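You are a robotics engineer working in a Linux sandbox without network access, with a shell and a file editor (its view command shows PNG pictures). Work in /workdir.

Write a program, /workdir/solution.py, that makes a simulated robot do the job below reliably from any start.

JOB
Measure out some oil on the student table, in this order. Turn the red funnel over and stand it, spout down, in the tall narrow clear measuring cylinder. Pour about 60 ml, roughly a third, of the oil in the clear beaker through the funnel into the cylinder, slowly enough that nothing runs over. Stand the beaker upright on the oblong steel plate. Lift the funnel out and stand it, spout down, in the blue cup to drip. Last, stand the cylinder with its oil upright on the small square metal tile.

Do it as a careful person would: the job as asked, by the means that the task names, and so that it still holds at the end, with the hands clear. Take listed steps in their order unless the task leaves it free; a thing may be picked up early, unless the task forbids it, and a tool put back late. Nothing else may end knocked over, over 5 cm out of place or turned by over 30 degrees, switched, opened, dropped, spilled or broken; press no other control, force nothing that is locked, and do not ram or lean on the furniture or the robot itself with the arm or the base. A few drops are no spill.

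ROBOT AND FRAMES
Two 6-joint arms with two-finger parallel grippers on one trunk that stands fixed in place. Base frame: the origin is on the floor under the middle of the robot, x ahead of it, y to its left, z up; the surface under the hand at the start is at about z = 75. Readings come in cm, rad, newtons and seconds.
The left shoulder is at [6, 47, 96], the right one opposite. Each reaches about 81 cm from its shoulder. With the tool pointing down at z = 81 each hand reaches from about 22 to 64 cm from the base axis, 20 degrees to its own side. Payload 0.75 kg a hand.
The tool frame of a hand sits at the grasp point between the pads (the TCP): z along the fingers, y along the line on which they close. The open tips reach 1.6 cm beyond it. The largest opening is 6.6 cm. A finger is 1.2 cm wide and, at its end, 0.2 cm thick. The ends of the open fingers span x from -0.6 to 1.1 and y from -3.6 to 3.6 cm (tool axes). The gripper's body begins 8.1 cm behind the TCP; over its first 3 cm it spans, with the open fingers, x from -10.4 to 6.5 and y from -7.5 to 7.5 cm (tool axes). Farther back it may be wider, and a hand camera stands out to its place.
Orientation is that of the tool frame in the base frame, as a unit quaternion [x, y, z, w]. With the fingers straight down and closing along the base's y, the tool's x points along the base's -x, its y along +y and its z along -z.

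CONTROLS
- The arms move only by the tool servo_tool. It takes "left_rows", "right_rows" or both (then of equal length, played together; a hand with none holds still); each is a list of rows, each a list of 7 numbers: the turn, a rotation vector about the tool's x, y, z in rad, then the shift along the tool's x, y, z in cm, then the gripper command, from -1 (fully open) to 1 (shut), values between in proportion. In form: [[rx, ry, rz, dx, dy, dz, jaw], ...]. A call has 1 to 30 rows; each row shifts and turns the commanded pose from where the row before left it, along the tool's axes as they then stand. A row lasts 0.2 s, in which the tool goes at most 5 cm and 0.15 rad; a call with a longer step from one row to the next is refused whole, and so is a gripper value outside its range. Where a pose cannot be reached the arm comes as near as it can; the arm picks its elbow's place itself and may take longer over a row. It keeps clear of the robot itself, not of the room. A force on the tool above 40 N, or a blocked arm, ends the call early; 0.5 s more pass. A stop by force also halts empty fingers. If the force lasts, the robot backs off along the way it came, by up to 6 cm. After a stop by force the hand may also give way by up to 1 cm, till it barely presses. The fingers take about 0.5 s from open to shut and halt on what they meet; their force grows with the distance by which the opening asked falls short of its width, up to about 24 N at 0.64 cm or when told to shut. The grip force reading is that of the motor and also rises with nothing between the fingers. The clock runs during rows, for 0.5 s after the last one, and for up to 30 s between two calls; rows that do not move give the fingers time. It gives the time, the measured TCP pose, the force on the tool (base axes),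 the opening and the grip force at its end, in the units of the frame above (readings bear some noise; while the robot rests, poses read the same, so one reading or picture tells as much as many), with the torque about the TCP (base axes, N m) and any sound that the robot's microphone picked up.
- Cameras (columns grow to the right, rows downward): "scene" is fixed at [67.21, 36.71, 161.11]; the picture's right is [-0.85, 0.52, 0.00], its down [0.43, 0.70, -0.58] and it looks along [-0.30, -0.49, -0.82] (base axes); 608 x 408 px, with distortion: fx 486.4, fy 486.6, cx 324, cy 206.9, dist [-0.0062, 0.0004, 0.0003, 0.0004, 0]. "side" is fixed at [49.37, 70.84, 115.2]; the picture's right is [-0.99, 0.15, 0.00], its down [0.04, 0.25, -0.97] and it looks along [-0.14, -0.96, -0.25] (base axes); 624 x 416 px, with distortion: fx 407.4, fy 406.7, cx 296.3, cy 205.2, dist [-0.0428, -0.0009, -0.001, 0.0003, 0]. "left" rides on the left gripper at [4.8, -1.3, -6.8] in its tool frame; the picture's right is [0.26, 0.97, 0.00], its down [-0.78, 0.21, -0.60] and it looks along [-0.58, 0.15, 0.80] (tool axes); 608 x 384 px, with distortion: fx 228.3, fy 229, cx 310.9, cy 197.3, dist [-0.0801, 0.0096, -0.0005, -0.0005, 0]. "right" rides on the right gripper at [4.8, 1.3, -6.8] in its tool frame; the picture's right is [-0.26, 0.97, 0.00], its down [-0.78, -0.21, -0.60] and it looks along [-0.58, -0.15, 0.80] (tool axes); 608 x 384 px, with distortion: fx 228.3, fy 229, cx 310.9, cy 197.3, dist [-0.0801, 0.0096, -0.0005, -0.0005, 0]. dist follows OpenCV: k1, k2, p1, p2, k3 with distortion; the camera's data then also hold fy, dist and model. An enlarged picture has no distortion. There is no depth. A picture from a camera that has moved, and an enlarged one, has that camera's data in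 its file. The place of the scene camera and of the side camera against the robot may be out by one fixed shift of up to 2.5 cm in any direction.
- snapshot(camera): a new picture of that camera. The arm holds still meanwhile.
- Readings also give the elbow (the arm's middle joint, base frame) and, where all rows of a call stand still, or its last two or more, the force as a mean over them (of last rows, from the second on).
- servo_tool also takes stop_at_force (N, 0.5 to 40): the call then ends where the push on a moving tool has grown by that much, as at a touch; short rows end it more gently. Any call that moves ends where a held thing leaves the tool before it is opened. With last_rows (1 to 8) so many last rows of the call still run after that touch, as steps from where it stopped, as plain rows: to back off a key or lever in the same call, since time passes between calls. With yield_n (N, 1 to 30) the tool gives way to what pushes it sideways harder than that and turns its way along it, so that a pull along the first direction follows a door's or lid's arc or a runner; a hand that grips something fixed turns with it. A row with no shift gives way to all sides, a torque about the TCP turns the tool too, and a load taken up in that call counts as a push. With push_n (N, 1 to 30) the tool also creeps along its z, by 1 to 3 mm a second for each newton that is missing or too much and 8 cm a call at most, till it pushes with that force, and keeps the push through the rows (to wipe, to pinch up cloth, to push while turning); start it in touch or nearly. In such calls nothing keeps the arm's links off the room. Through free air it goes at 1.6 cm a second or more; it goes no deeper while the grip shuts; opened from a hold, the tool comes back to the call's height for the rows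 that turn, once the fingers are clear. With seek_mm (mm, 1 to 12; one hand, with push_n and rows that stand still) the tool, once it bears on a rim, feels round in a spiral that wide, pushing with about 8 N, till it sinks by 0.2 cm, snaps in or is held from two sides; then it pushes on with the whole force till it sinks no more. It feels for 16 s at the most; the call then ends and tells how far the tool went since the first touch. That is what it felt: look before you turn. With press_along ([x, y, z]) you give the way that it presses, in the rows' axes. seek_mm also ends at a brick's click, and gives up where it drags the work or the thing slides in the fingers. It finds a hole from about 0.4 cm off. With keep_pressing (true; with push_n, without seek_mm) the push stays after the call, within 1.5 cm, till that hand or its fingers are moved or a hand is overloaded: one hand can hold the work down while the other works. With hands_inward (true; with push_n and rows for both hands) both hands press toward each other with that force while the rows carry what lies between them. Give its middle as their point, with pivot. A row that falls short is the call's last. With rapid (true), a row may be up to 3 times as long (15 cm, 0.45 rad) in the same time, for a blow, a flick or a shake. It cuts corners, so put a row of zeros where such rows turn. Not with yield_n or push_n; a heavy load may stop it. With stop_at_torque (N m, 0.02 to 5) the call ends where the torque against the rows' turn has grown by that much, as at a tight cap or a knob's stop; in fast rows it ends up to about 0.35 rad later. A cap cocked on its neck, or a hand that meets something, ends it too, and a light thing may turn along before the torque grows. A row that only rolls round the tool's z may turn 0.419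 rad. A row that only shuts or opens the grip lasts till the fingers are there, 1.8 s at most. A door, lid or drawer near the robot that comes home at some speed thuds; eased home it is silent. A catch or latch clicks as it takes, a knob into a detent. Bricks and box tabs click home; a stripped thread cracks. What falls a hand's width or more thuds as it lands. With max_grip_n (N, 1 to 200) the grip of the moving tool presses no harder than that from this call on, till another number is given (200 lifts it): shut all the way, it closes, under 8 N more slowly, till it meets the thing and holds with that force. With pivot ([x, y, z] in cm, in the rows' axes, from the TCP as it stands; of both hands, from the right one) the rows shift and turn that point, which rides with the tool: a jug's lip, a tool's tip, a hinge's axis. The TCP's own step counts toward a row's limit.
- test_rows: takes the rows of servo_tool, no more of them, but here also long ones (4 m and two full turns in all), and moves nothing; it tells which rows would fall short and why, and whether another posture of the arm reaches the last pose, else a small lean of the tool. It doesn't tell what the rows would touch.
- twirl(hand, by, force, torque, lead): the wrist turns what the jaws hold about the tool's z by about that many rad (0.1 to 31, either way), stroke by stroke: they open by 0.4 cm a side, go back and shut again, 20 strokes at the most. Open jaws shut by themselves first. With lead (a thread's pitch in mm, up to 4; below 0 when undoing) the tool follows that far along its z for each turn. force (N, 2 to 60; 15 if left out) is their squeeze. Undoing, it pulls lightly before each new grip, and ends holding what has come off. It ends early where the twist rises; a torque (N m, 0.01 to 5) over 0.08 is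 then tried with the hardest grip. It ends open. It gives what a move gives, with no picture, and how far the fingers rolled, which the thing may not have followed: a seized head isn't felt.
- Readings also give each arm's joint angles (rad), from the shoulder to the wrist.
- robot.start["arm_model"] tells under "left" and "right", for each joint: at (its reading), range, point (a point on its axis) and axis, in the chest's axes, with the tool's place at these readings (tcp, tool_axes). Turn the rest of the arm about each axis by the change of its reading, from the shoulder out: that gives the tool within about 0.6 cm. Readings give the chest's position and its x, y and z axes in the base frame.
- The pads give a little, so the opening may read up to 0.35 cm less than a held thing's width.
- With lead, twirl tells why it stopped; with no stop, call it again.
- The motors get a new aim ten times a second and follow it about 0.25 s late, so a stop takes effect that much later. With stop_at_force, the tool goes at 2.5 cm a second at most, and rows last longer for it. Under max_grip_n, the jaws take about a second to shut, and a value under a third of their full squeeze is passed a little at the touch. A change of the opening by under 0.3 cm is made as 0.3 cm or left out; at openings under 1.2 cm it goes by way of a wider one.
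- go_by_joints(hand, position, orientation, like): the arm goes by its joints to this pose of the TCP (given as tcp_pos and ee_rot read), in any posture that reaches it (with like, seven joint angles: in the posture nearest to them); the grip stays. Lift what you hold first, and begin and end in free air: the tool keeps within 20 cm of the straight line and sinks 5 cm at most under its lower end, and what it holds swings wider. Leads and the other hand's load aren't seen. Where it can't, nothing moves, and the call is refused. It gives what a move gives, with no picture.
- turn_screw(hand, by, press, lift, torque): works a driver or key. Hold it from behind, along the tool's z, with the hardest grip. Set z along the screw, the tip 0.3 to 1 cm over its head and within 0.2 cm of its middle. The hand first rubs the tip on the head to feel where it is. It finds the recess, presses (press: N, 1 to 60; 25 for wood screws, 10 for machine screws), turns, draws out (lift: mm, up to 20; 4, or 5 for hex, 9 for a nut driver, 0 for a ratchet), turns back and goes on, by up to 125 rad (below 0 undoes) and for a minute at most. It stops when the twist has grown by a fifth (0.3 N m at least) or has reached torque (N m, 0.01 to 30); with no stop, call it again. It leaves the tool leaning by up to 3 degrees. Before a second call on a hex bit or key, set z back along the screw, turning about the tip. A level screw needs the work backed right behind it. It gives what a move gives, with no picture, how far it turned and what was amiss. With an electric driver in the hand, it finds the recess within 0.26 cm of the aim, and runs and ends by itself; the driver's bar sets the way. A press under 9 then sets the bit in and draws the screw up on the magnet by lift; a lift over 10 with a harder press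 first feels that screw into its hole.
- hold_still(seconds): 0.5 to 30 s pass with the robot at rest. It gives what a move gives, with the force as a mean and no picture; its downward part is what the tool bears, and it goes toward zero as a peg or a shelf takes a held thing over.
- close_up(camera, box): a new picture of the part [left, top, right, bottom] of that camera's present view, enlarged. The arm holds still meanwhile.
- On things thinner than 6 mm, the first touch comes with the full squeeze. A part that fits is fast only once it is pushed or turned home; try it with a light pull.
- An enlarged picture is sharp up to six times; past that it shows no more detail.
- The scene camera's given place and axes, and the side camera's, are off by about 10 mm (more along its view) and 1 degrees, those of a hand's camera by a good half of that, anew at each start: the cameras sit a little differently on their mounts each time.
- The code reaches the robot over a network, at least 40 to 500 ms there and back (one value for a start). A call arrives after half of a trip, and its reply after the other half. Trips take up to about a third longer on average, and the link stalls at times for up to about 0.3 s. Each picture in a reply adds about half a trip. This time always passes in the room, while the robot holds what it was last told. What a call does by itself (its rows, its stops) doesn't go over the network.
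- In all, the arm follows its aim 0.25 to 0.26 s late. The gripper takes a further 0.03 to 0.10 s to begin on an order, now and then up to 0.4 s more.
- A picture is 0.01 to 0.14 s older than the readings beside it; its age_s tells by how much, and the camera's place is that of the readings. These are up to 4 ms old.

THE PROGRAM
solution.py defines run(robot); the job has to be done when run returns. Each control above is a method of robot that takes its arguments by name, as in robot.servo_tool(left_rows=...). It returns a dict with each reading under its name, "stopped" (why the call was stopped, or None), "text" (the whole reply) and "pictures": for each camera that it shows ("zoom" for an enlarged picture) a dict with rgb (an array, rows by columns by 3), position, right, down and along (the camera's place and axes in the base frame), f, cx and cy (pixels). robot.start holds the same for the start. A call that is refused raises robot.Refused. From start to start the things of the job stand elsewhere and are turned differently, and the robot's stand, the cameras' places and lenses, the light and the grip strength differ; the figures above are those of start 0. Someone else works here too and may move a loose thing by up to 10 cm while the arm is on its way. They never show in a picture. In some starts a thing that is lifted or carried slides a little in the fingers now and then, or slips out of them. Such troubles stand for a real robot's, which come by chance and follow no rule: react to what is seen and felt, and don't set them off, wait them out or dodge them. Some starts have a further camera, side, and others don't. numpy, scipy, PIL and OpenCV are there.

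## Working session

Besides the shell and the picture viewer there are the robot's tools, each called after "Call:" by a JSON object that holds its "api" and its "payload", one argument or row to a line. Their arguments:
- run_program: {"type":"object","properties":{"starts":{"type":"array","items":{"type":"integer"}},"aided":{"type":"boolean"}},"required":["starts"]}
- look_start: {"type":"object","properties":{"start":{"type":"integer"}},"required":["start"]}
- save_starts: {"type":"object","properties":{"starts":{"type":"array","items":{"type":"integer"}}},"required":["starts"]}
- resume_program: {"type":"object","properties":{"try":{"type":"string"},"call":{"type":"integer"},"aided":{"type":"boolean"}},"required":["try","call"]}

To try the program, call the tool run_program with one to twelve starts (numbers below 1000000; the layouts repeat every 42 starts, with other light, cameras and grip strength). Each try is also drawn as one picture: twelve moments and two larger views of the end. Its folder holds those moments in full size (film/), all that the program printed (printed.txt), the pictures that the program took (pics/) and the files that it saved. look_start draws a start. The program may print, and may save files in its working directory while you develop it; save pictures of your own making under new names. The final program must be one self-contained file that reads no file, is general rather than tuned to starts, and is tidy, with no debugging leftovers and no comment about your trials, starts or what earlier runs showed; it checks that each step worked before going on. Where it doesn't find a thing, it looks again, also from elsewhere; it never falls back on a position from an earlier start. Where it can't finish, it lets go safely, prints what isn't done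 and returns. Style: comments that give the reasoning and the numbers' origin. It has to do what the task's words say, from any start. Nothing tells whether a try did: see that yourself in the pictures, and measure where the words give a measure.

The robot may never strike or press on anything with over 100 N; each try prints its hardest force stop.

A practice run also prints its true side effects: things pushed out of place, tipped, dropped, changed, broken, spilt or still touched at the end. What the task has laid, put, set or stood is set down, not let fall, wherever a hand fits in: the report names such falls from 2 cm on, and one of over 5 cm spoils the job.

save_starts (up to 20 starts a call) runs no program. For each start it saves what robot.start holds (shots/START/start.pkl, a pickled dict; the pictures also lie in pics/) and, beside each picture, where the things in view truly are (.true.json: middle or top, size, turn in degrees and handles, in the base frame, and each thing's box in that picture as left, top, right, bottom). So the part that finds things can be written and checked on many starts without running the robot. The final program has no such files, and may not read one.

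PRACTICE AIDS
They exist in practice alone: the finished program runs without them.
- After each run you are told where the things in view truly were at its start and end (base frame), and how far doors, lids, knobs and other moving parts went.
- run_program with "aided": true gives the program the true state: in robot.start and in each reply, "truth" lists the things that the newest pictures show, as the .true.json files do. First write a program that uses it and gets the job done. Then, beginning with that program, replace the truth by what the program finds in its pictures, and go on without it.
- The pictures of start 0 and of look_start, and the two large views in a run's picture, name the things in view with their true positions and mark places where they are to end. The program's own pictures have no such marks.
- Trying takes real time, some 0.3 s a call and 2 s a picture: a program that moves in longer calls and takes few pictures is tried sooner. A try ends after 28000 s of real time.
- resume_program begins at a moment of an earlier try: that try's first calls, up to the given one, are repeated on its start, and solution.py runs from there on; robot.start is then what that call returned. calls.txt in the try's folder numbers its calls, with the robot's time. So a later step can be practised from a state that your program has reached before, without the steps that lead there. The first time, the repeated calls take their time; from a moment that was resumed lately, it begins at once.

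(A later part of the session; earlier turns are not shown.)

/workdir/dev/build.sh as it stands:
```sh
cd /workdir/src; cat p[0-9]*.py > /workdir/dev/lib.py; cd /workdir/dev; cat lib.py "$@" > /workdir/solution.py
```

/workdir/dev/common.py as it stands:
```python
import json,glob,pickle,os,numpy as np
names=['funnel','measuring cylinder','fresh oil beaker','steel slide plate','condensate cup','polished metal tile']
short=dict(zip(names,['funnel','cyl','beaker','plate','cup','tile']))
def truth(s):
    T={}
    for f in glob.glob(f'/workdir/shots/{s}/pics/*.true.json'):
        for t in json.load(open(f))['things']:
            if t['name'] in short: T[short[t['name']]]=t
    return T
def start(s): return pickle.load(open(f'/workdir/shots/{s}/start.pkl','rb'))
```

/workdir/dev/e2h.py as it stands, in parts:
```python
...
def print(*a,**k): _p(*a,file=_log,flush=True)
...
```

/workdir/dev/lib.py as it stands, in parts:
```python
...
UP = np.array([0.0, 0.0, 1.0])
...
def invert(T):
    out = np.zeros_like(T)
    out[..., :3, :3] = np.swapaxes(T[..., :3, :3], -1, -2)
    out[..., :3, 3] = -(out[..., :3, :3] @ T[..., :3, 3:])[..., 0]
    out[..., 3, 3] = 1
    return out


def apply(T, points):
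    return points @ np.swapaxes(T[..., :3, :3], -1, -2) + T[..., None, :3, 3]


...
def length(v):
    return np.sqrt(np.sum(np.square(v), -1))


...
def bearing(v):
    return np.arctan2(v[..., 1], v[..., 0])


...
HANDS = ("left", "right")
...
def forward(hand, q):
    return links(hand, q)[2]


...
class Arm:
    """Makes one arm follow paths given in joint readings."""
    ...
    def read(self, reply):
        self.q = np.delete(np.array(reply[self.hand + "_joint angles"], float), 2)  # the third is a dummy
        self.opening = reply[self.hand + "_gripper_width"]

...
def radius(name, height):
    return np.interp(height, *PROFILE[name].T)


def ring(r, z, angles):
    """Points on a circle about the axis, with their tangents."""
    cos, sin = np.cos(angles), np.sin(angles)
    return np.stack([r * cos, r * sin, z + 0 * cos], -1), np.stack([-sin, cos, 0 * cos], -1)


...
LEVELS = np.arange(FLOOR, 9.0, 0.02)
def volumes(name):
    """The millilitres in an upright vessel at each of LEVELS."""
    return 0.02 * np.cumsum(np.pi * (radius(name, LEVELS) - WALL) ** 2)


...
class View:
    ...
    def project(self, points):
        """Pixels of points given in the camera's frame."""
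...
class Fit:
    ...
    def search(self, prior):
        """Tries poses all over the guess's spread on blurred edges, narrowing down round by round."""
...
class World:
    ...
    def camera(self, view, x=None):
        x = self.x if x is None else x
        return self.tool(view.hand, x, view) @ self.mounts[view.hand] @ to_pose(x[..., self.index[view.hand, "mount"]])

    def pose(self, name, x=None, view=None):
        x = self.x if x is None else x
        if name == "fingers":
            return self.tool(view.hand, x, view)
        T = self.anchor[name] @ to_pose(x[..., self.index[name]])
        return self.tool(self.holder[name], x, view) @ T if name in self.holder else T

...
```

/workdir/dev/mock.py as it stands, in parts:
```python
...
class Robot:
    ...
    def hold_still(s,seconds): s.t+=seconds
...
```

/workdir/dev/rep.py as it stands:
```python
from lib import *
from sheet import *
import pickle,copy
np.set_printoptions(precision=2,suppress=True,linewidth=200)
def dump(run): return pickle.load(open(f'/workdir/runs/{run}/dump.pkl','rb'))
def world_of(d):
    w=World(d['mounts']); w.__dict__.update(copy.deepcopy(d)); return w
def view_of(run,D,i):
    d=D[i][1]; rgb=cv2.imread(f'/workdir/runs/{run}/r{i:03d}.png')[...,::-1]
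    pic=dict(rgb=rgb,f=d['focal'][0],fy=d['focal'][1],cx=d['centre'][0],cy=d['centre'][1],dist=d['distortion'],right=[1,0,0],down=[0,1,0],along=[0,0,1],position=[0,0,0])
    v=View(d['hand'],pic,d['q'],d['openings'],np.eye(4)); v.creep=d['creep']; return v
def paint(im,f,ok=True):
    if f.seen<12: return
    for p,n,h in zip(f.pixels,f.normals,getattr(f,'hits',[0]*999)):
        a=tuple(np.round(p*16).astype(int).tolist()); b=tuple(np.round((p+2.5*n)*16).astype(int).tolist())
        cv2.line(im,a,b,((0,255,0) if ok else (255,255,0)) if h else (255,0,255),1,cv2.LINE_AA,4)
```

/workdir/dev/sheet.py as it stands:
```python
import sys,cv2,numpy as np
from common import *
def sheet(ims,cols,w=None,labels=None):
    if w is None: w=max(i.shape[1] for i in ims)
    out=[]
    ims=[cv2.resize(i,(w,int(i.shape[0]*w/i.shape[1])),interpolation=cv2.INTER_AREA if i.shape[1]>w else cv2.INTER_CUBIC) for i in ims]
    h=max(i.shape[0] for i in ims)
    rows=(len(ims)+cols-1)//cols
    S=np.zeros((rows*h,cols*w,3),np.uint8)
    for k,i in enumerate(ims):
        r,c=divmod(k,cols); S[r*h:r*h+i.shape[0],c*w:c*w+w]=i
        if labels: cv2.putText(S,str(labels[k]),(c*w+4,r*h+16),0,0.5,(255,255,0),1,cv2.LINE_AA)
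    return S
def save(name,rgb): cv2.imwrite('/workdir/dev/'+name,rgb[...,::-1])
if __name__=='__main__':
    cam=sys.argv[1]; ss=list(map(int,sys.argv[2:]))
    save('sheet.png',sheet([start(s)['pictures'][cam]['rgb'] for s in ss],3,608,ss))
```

View /workdir/dev/s1.png

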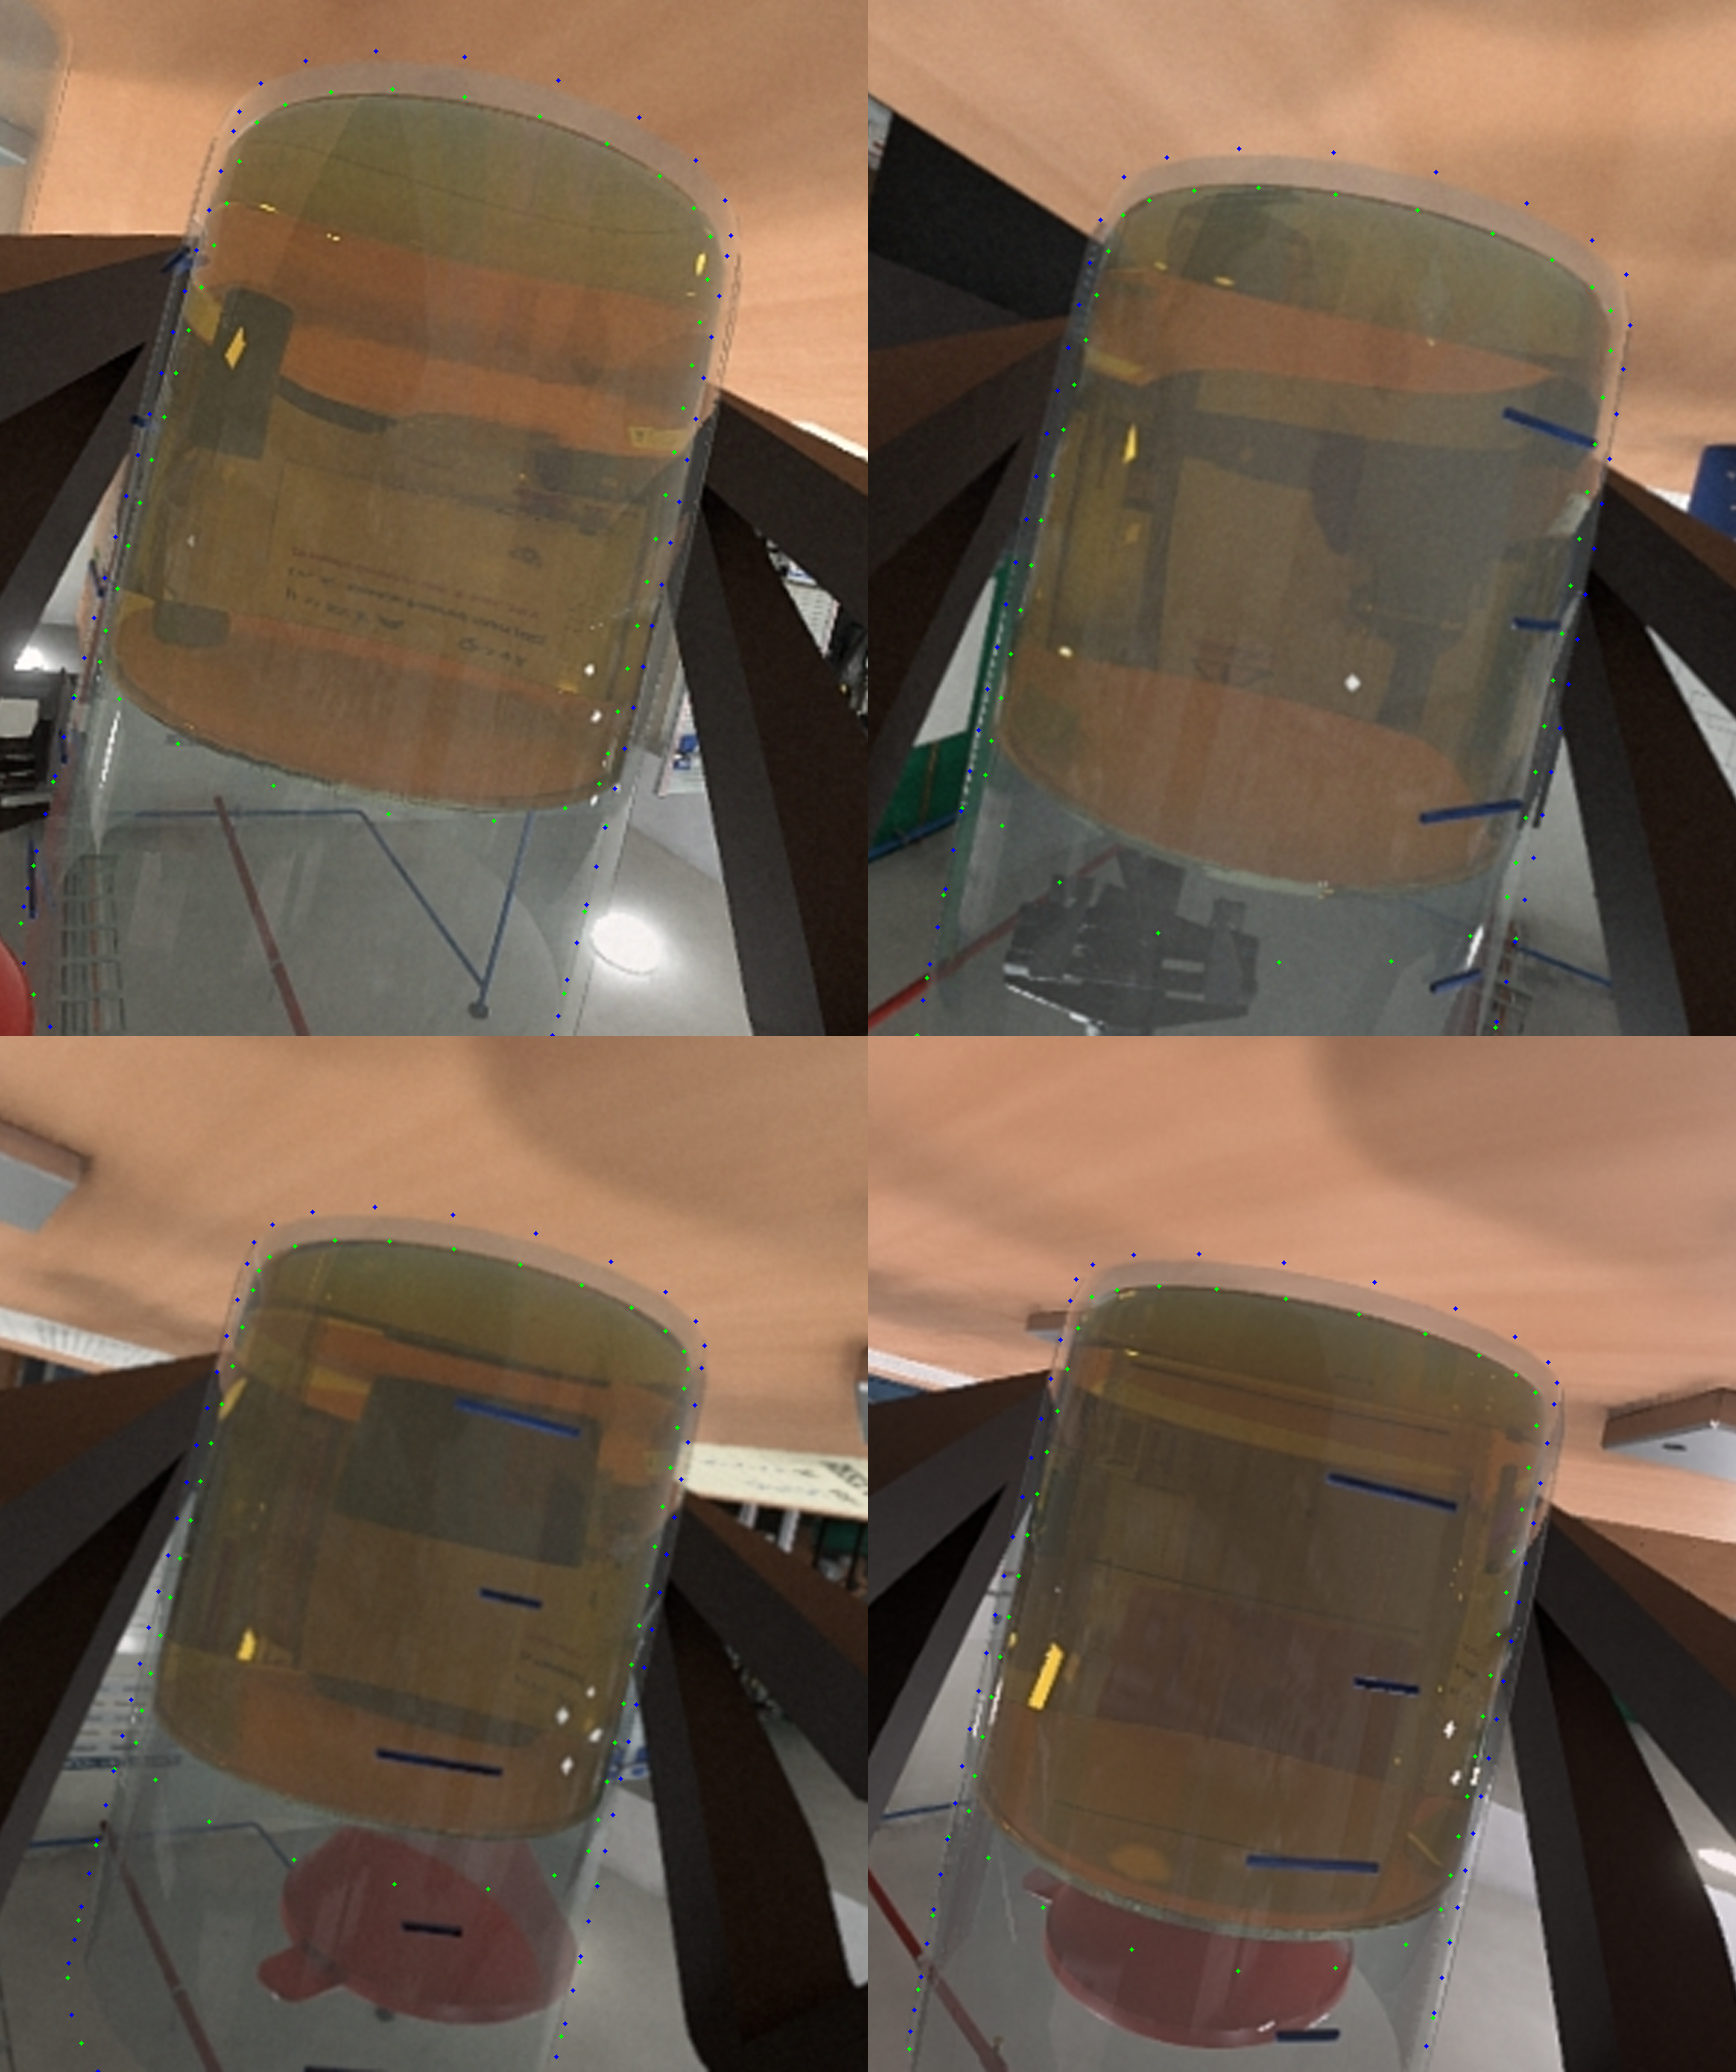

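```bash
cd /workdir/runs; for s in 275 256 264; do grep -A12 "pick cylinder" 016_start$s/log.txt | grep -v "^   v" | cut -c1-150; grep "set_down cylinder" 016_start$s/log.txt; done; cd ../dev; cat > b2.py <<'EOF'
from rep import *
for run,pts in (('016_start256',[(1525,1437),(1517,1618),(1445,1785),(1437,1953)]),('016_start275',[(1412,1512),(1405,1708),(1330,1888),(1325,2061)])):
    D=dump(run); i=[k for k,d in enumerate(D) if d[2]['holder'].get('beaker')==d[1]['hand']][0]
    v=view_of(run,D,i); w=world_of(D[i+1][2]); T=invert(w.camera(v))@w.pose('beaker',view=v); eye=invert(T)[:3,3]
    z,a=np.meshgrid(np.arange(0,9,0.02),bearing(eye)+np.arange(-1.1,1.1,0.01)); P=ring(radius('beaker',z)+0.03,z,a)[0]; px=v.project(apply(T,P))
    o=[]
    for x,y in pts:
        x=x*1780/1760; y=y*1780/1760
        if run.endswith('256'): x-=1525*0; x=x-1005*1780/1760 if 0 else x
        o.append((x,y))
    if run.endswith('256'): o=[(x*1780/1760,y*1780/1760) for x,y in [(525,1437),(517,1618),(445,1785),(437,1953)]]
    else: o=[(x-890,y) for x,y in o]
    print([round(float(z.flat[length(px-[(x+510)/3,(y-1062+90)/3]).argmin()]),2) for x,y in o])
print(np.interp([50,100,150,200],volumes('beaker'),LEVELS))
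EOF
python b2.py
```

```text
[209 t491] pick cylinder
  [210] go r [ 0.88  0.48  1.1  -0.1   1.05  0.01] tcp [ 45.  -4. 102.] miss 0.88
  [213] go l [ 0.59  0.38  1.77  0.06 -0.4  -0.04] tcp [ 58.  14. 102.] miss 0.14
  [215] go l [ 0.64  0.62  2.01 -0.02 -0.89  0.04] tcp [52. 14. 88.] miss 0.30
  [223] shut left 4.77 miss 0.24
   err  cyl [0.29 0.08 0.08] tilt 0/0 z79.3
[226 t533] set_down cylinder tile
[226 t533] set_down cylinder tile
[189 t424] pick cylinder
  [190] go l [ 0.49  0.67  0.61  0.46  1.59 -1.01] tcp [ 52.  14. 106.] miss 0.17
  [194] go r [ 1.03  0.61  1.79  0.95 -0.7  -0.71] tcp [45. -3. 89.] miss 0.39
   err  fun [ 0.77  0.5  -0.06] cyl [ 0.31  0.66 -0.03] bea [0.06 1.01 0.  ] pla [0.1  1.07 0.01] cup [ 0.74  0.74 -0.02] til [0.39 0.49 0.07]
[200] TROUBLE the beaker is not seen in its place ['next_step', 'move', 'pick', 'close_in', 'confirm']
[200 t444] recover
[202 t448] look_around
  [203] go l [ 0.28  0.75  0.56  0.2   1.74 -1.26] tcp [ 58.  29. 102.] miss 0.20
  [205] go l [ 0.52 -0.15  1.25  0.05  1.63 -0.  ] tcp [ 37.  29. 121.] miss 0.16
  [208] go r [ 1.2   0.35  1.34 -0.55  0.96  0.8 ] tcp [ 34.   2. 104.] miss 0.40
--
[211 t469] pick cylinder
  [212] go l [ 0.26  0.89  0.57  0.7   1.61 -1.51] tcp [58. 21. 97.] miss 0.29
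  [215] go r [ 1.04  0.7   1.8  -2.35  0.95  2.59] tcp [45. -3. 88.] miss 0.24
  [225] shut right 4.77 miss 0.30
   err  cyl [ 0.32  0.8  -0.04] tilt 1/1 z79.1
[228 t505] set_down cylinder tile
  [230] go l [ 0.93 -0.07  1.89  0.23  0.91 -0.47] tcp [ 28.  13. 100.] miss 0.27
[228 t505] set_down cylinder tile
[189 t395] pick cylinder
  [191] go r [ 0.72  0.49  1.07  0.22  1.14 -0.36] tcp [ 47.  -6. 102.] miss 0.72
  [193] go l [ 0.45  0.36  1.8   0.34 -0.09 -0.27] tcp [60. 22. 96.] miss 0.78
  [195] go l [ 0.65  0.55  2.09 -0.02 -0.78 -0.04] tcp [50. 14. 87.] miss 1.07
  [210] shut left 4.68 miss 0.26
[213 t436] set_down cylinder tile
[1.68, 3.22, 4.76, 6.26]
[1.68, 3.28, 4.86, 6.48]
[2.2  4.07 5.86 7.57]
```

```bash
cd /workdir/dev && cat > probe2.py <<'EOF'
def run(robot):
    hand='left' if robot.start['left_gripper_width']<6 else 'right'
    a=Arm(robot,hand); a.jaw=1.0; T=forward(hand,a.q)
    up=T[:3,:3].T@UP
    robot.servo_tool(**{hand+'_rows':[[0,0,0,*(0.8*up),1]]*10})
    for i in range(3):
        robot.servo_tool(**{hand+'_rows':[[0,0,0.03,0,0,0,1]]*28})
    r=robot.hold_still(seconds=20); print([t for t in r.get('truth',[]) if 'cyl' in t['name']])
EOF
cd /workdir; bash dev/build.sh probe2.py; sed -n 224,228p runs/016_start275/calls.txt
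```

```text
224 533.0 s servo_tool
225 533.4 s snapshot
226 534.1 s snapshot
227 537.0 s servo_tool
228 537.4 s snapshot
```

Call:
{"api": "resume_program", "payload": {
  "try": "016_start275",
  "call": 226,
  "aided": true
}}

```text
start 275: the program ran to its end; ended at 578 s after 5 calls; force stops 0; side effects: cylinder glass tipped; spilled 66 ml or g; cylinder glass is still touched; something was spilt; picture: runs/018_start275/film.png
truly, at the start (base frame, cm): funnel middle [47.7, -24.9, 81.2], turned -128.0 degrees; measuring cylinder middle [57.2, 10.1, 83.5], turned -134.0 degrees; fresh oil beaker middle [45.4, 20.1, 79.5], turned -144.0 degrees; steel slide plate middle [66.7, 25.7, 75.6], turned 50.0 degrees; condensate cup middle [70.0, -25.2, 79.5], turned -147.0 degrees; polished metal tile middle [55.8, 0.1, 75.4], turned 179.0 degrees
truly, at the end (base frame, cm): funnel middle [69.3, -24.3, 82.0], turned 144.0 degrees; measuring cylinder middle [58.9, 11.5, 103.1], turned 68.0 degrees; fresh oil beaker middle [67.1, 25.6, 80.7], turned -143.0 degrees; steel slide plate middle [66.7, 25.7, 75.6], turned 50.0 degrees; condensate cup middle [70.0, -25.1, 79.5], turned -148.0 degrees; polished metal tile middle [55.8, 0.1, 75.4], turned 179.0 degrees; index card middle [53.0, 47.0, 75.1], turned -86.0 degrees; index card middle [70.0, 45.0, 75.1], turned -96.0 degrees
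[{'name': 'measuring cylinder', 'centre': [58.9, 11.5, 103.1], 'size': [5.2, 5.1, 17.0], 'yaw': 68.0, 'tilt': 140, 'foot_top_z': [94.3, 111.9]}]
```

Call:
{"api": "resume_program", "payload": {
  "try": "016_start264",
  "call": 213,
  "aided": true
}}

```text
start 264: the program ran to its end; ended at 478 s after 5 calls; force stops 0; side effects: cylinder glass tipped; spilled 84 ml or g; cylinder glass is still touched; something was spilt; picture: runs/019_start264/film.png
truly, at the start (base frame, cm): funnel middle [36.1, -13.3, 81.2], turned -123.0 degrees; measuring cylinder middle [55.3, 10.8, 83.5], turned -169.0 degrees; fresh oil beaker middle [47.0, 24.6, 79.5], turned -130.0 degrees; steel slide plate middle [67.2, 16.3, 75.6], turned 8.0 degrees; condensate cup middle [64.3, -5.2, 79.5], turned 55.0 degrees; polished metal tile middle [38.3, 8.2, 75.4], turned -99.0 degrees
truly, at the end (base frame, cm): funnel middle [63.9, -6.1, 81.9], turned -116.0 degrees; measuring cylinder middle [55.5, 11.3, 97.8], turned 100.0 degrees; fresh oil beaker middle [67.5, 16.3, 80.7], turned -162.0 degrees; steel slide plate middle [67.2, 16.3, 75.6], turned 8.0 degrees; condensate cup middle [64.3, -5.2, 79.5], turned 55.0 degrees; polished metal tile middle [38.3, 8.2, 75.4], turned -99.0 degrees; results sheet middle [86.0, -5.0, 75.0], its own corners [[74.7, -19.3, 75.1], [95.7, -20.4, 75.1], [97.3, 9.3, 75.1], [76.3, 10.4, 75.0]], 100% lying open
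[{'name': 'measuring cylinder', 'centre': [55.5, 11.3, 97.8], 'size': [5.2, 5.1, 17.0], 'yaw': 100.0, 'tilt': 132, 'foot_top_z': [90.1, 105.5]}]
```

Call:
{"api": "resume_program", "payload": {
  "try": "016_start256",
  "call": 228,
  "aided": true
}}

```text
start 256: the program ran to its end; ended at 549 s after 5 calls; force stops 0; side effects: cylinder glass tipped; spilled 39 ml or g; cylinder glass is still touched; something was spilt; picture: runs/020_start256/film.png
truly, at the start (base frame, cm): funnel middle [42.4, -21.1, 81.2], turned -33.0 degrees; measuring cylinder middle [51.1, -0.6, 83.5], turned 54.0 degrees; fresh oil beaker middle [38.9, 9.6, 79.5], turned -152.0 degrees; steel slide plate middle [56.6, 15.6, 75.6], turned -106.0 degrees; condensate cup middle [59.1, -18.9, 79.5], turned 85.0 degrees; polished metal tile middle [31.3, -5.3, 75.4], turned -2.0 degrees
truly, at the end (base frame, cm): funnel middle [59.6, -18.0, 82.0], turned 83.0 degrees; measuring cylinder middle [51.4, 5.7, 104.9], turned 13.0 degrees; fresh oil beaker middle [56.7, 15.6, 80.7], turned -160.0 degrees; steel slide plate middle [56.6, 15.6, 75.6], turned -106.0 degrees; condensate cup middle [59.2, -18.9, 79.5], turned 85.0 degrees; polished metal tile middle [31.3, -5.3, 75.4], turned -2.0 degrees; calculator middle [75.0, 37.3, 76.0], turned -100.0 degrees; index card middle [50.0, 50.0, 75.1], turned -96.0 degrees; results sheet middle [76.0, -10.0, 75.0], its own corners [[64.7, -24.3, 75.1], [85.7, -25.4, 75.1], [87.3, 4.3, 75.1], [66.3, 5.4, 75.0]], 100% lying open
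[{'name': 'measuring cylinder', 'centre': [51.4, 5.7, 104.9], 'size': [5.2, 5.1, 17.0], 'yaw': 13.0, 'tilt': 87, 'foot_top_z': [101.3, 108.5]}]
```

```bash
cd /workdir/runs; for s in 275 264 256; do grep holds 016_start$s/log.txt | tail -2; done; cd ../dev; python - <<'EOF'
from sheet import *
import re
ims=[];lab=[]
for s in (275,264,256,261,272,281):
    l=[x for x in open(f'/workdir/runs/016_start{s}/log.txt') if 'holds' in x][-1]; k=int(re.search(r' v(\d+) ',l)[1])
    ims.append(cv2.imread(f'/workdir/runs/016_start{s}/v{k:03d}.jpg')[...,::-1]); lab.append(f'{s} {l.split()[-1]}')
print([i.shape for i in ims]); save('s1.png',sheet(ims,3,608,lab))
EOF
```

```text
   [123 t301] v44 tilt 64.1/64 holds 74 of 154 level 4.89 ml 61.4
   [128 t320] v45 tilt 0.3/1 holds 242 of 154 level 4.87 ml 61.2
   [118 t256] v45 tilt 64.0/68 holds 74 of 154 level 4.67 ml 58.3
   [123 t275] v46 tilt 0.3/3 holds 242 of 154 level 4.47 ml 55.5
   [122 t288] v45 tilt 63.4/64 holds 76 of 154 level 4.65 ml 58.0
   [128 t310] v46 tilt 0.2/1 holds 243 of 154 level 4.69 ml 58.6
[(384, 608, 3), (384, 608, 3), (384, 608, 3), (384, 608, 3), (384, 608, 3), (384, 608, 3)]
```

View /workdir/dev/s1.png

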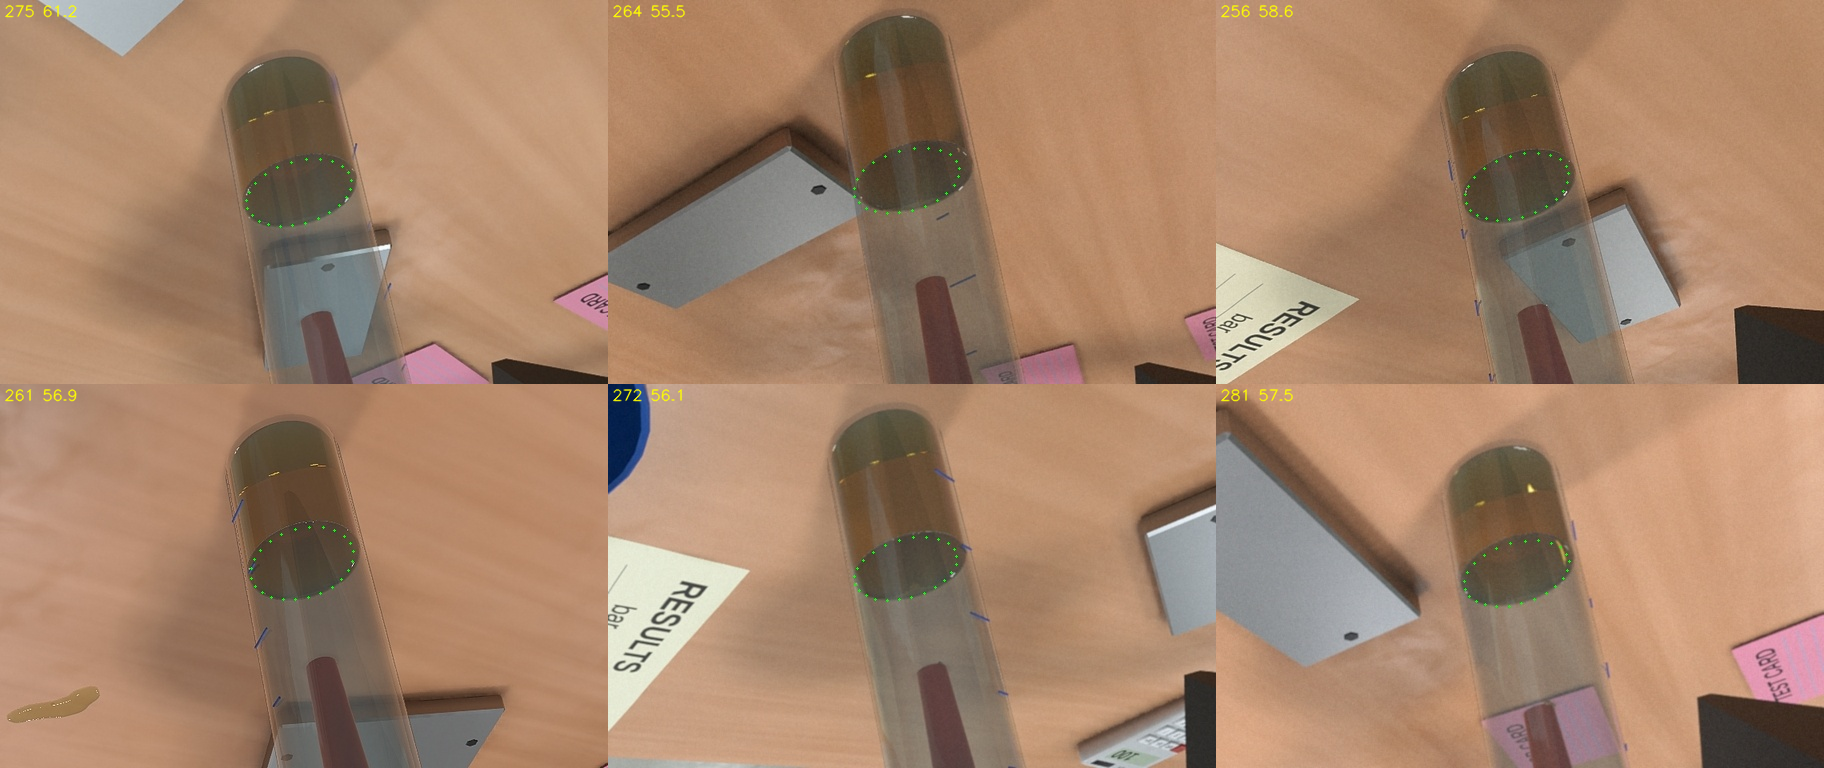

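```bash
cd /workdir/runs; ls 019_start264 019_start264/film 020_start256/film; cat 019_start264/calls.txt | tail -8; sed -n '100,125p' 016_start264/calls.txt | tr '\n' ';'
```

```text
019_start264:
calls.txt
film
film.png
pics
printed.txt
solution.py

019_start264/film:
00_0s.png
01_36s.png
02_56s.png
03_84s.png
04_112s.png
05_139s.png
06_179s.png
07_213s.png
08_271s.png
09_336s.png
10_395s.png
11_478s.png

020_start256/film:
00_0s.png
01_41s.png
02_60s.png
03_87s.png
04_116s.png
05_153s.png
06_180s.png
07_238s.png
08_301s.png
09_376s.png
10_446s.png
11_549s.png
211 435.8 s servo_tool
212 435.9 s snapshot
213 436.4 s snapshot
214 438.9 s servo_tool
215 445.1 s servo_tool
216 451.2 s servo_tool
217 457.5 s servo_tool
218 478.0 s hold_still
100 207.8 s close_up;101 213.4 s servo_tool;102 217.9 s hold_still;103 218.0 s close_up;104 222.6 s hold_still;105 222.7 s close_up;106 227.1 s servo_tool;107 231.7 s hold_still;108 231.7 s close_up;109 236.4 s hold_still;110 236.4 s close_up;111 240.2 s servo_tool;112 244.8 s hold_still;113 244.8 s close_up;114 249.4 s hold_still;115 249.5 s close_up;116 251.8 s servo_tool;117 256.4 s hold_still;118 256.4 s close_up;119 259.1 s servo_tool;120 264.8 s servo_tool;121 270.6 s servo_tool;122 275.1 s hold_still;123 275.2 s close_up;124 279.8 s servo_tool;125 283.8 s servo_tool;
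```

View /workdir/runs/019_start264/film.png

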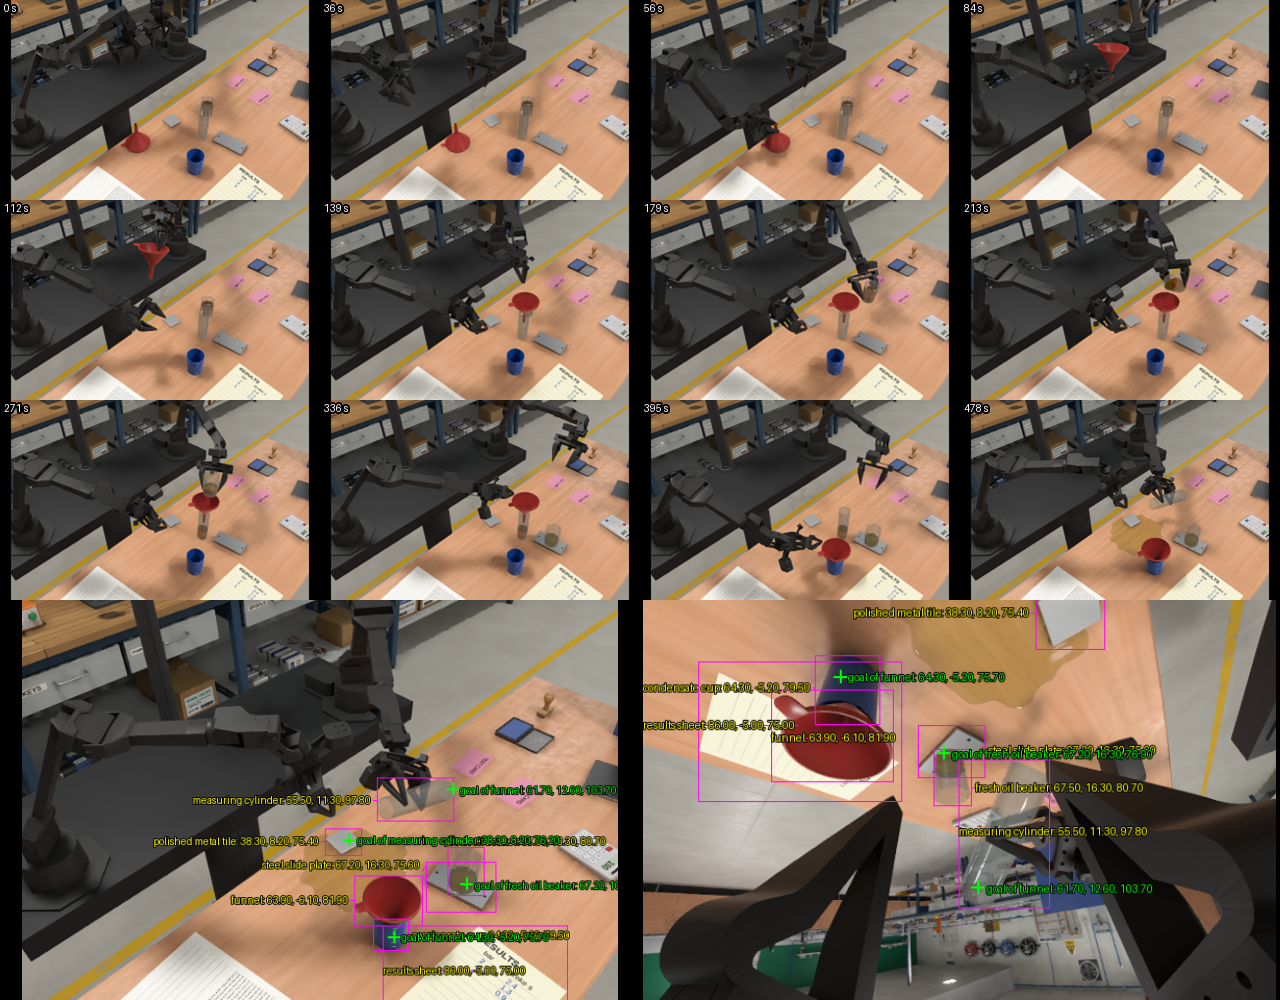

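```bash
cd /workdir/dev && cat > probe2.py <<'EOF'
def run(robot):
    hand='left' if robot.start['left_gripper_width']<6 else 'right'
    a=Arm(robot,hand); a.jaw=1.0; T=forward(hand,a.q)
    for h in HANDS: robot.snapshot(camera=h)
    up=T[:3,:3].T@UP
    robot.servo_tool(**{hand+'_rows':[[0,0,0,*(0.8*up),1]]*10})
    for i in range(4):
        robot.servo_tool(**{hand+'_rows':[[0,0,-0.02,0,0,0,1]]*28})
    r=robot.hold_still(seconds=30); print([t for t in r.get('truth',[]) if 'cyl' in t['name']])
    r=robot.snapshot(camera=hand); print([t for t in r.get('truth',[]) if 'cyl' in t['name']])
EOF
cd /workdir; bash dev/build.sh probe2.py
```

```text
(no output)
```

Call:
{"api": "resume_program", "payload": {
  "try": "016_start264",
  "call": 213,
  "aided": true
}}

```text
start 264: the program ran to its end; ended at 494 s after 9 calls; force stops 0; side effects: cylinder glass tipped; spilled 84 ml or g; cylinder glass is still touched; something was spilt; picture: runs/021_start264/film.png
truly, at the start (base frame, cm): funnel middle [36.1, -13.3, 81.2], turned -123.0 degrees; measuring cylinder middle [55.3, 10.8, 83.5], turned -169.0 degrees; fresh oil beaker middle [47.0, 24.6, 79.5], turned -130.0 degrees; steel slide plate middle [67.2, 16.3, 75.6], turned 8.0 degrees; condensate cup middle [64.3, -5.2, 79.5], turned 55.0 degrees; polished metal tile middle [38.3, 8.2, 75.4], turned -99.0 degrees
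truly, at the end (base frame, cm): funnel middle [63.9, -6.1, 81.9], turned -116.0 degrees; measuring cylinder middle [54.8, 10.4, 97.9], turned 110.0 degrees; valve stand middle [779.3, -208.5, 115.4], turned -90.0 degrees; fresh oil beaker middle [67.5, 16.3, 80.7], turned -162.0 degrees; steel slide plate middle [67.2, 16.3, 75.6], turned 8.0 degrees; condensate cup middle [64.3, -5.2, 79.5], turned 55.0 degrees; polished metal tile middle [38.3, 8.2, 75.4], turned -99.0 degrees; results sheet middle [86.0, -5.0, 75.0], its own corners [[74.7, -19.3, 75.1], [95.7, -20.4, 75.1], [97.3, 9.3, 75.1], [76.3, 10.4, 75.0]], 100% lying open
[{'name': 'measuring cylinder', 'centre': [54.8, 10.4, 97.9], 'size': [5.2, 5.1, 17.0], 'yaw': 110.0, 'tilt': 119, 'foot_top_z': [91.0, 104.8]}]
[{'name': 'measuring cylinder', 'centre': [54.8, 10.4, 97.9], 'size': [5.2, 5.1, 17.0], 'yaw': 110.0, 'tilt': 119, 'foot_top_z': [91.0, 104.8]}]
```

Call:
{"api": "resume_program", "payload": {
  "try": "016_start256",
  "call": 228,
  "aided": true
}}

```text
start 256: the program ran to its end; ended at 566 s after 9 calls; force stops 0; side effects: cylinder glass tipped; spilled 68 ml or g; cylinder glass is still touched; something was spilt; picture: runs/022_start256/film.png
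truly, at the start (base frame, cm): funnel middle [42.4, -21.1, 81.2], turned -33.0 degrees; measuring cylinder middle [51.1, -0.6, 83.5], turned 54.0 degrees; fresh oil beaker middle [38.9, 9.6, 79.5], turned -152.0 degrees; steel slide plate middle [56.6, 15.6, 75.6], turned -106.0 degrees; condensate cup middle [59.1, -18.9, 79.5], turned 85.0 degrees; polished metal tile middle [31.3, -5.3, 75.4], turned -2.0 degrees
truly, at the end (base frame, cm): funnel middle [59.6, -18.0, 82.0], turned 83.0 degrees; measuring cylinder middle [52.8, -3.2, 102.9], turned 7.0 degrees; fresh oil beaker middle [56.7, 15.6, 80.7], turned -160.0 degrees; steel slide plate middle [56.6, 15.6, 75.6], turned -106.0 degrees; condensate cup middle [59.2, -18.9, 79.5], turned 85.0 degrees; polished metal tile middle [31.3, -5.3, 75.4], turned -2.0 degrees; calculator middle [75.0, 37.3, 76.0], turned -100.0 degrees; results sheet middle [76.0, -10.0, 75.0], its own corners [[64.7, -24.3, 75.1], [85.7, -25.4, 75.1], [87.3, 4.3, 75.1], [66.3, 5.4, 75.0]], 100% lying open; index card middle [50.0, 50.0, 75.1], turned -96.0 degrees
[{'name': 'measuring cylinder', 'centre': [52.8, -3.2, 102.9], 'size': [5.2, 5.1, 17.0], 'yaw': 7.0, 'tilt': 126, 'foot_top_z': [95.0, 110.9]}]
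[{'name': 'measuring cylinder', 'centre': [52.8, -3.2, 102.9], 'size': [5.2, 5.1, 17.0], 'yaw': 7.0, 'tilt': 126, 'foot_top_z': [95.0, 110.9]}]
```

```bash
cd /workdir/dev; ls ../runs/021_start264/pics ../runs/022_start256/pics | grep png | tr '\n' ' '; python - <<'EOF'
from sheet import *
import glob
ims=[];lab=[]
for r,h in (('021_start264','left'),('022_start256','right')):
    fs=sorted(glob.glob(f'/workdir/runs/{r}/pics/*.png'))
    for f in fs[-3:-1]: ims.append(cv2.imread(f)[...,::-1]); lab.append(r[-3:]+' '+f[-14:])
    import re
    log=open(f'/workdir/runs/016_start{r[-3:]}/log.txt').read(); k=re.findall(r' v(\d+) '+h[0],log[:log.index('set_down cylinder')])[-1]
    ims.append(cv2.imread(f'/workdir/runs/016_start{r[-3:]}/r{int(k):03d}.png')[...,::-1]); lab.append('orig')
save('s1.png',sheet(ims,3,608,lab))
EOF
```

```text
252_right.png 253_left.png 254_right.png 263_left.png 269_left.png 270_left.png 271_right.png 280_right.png 
```

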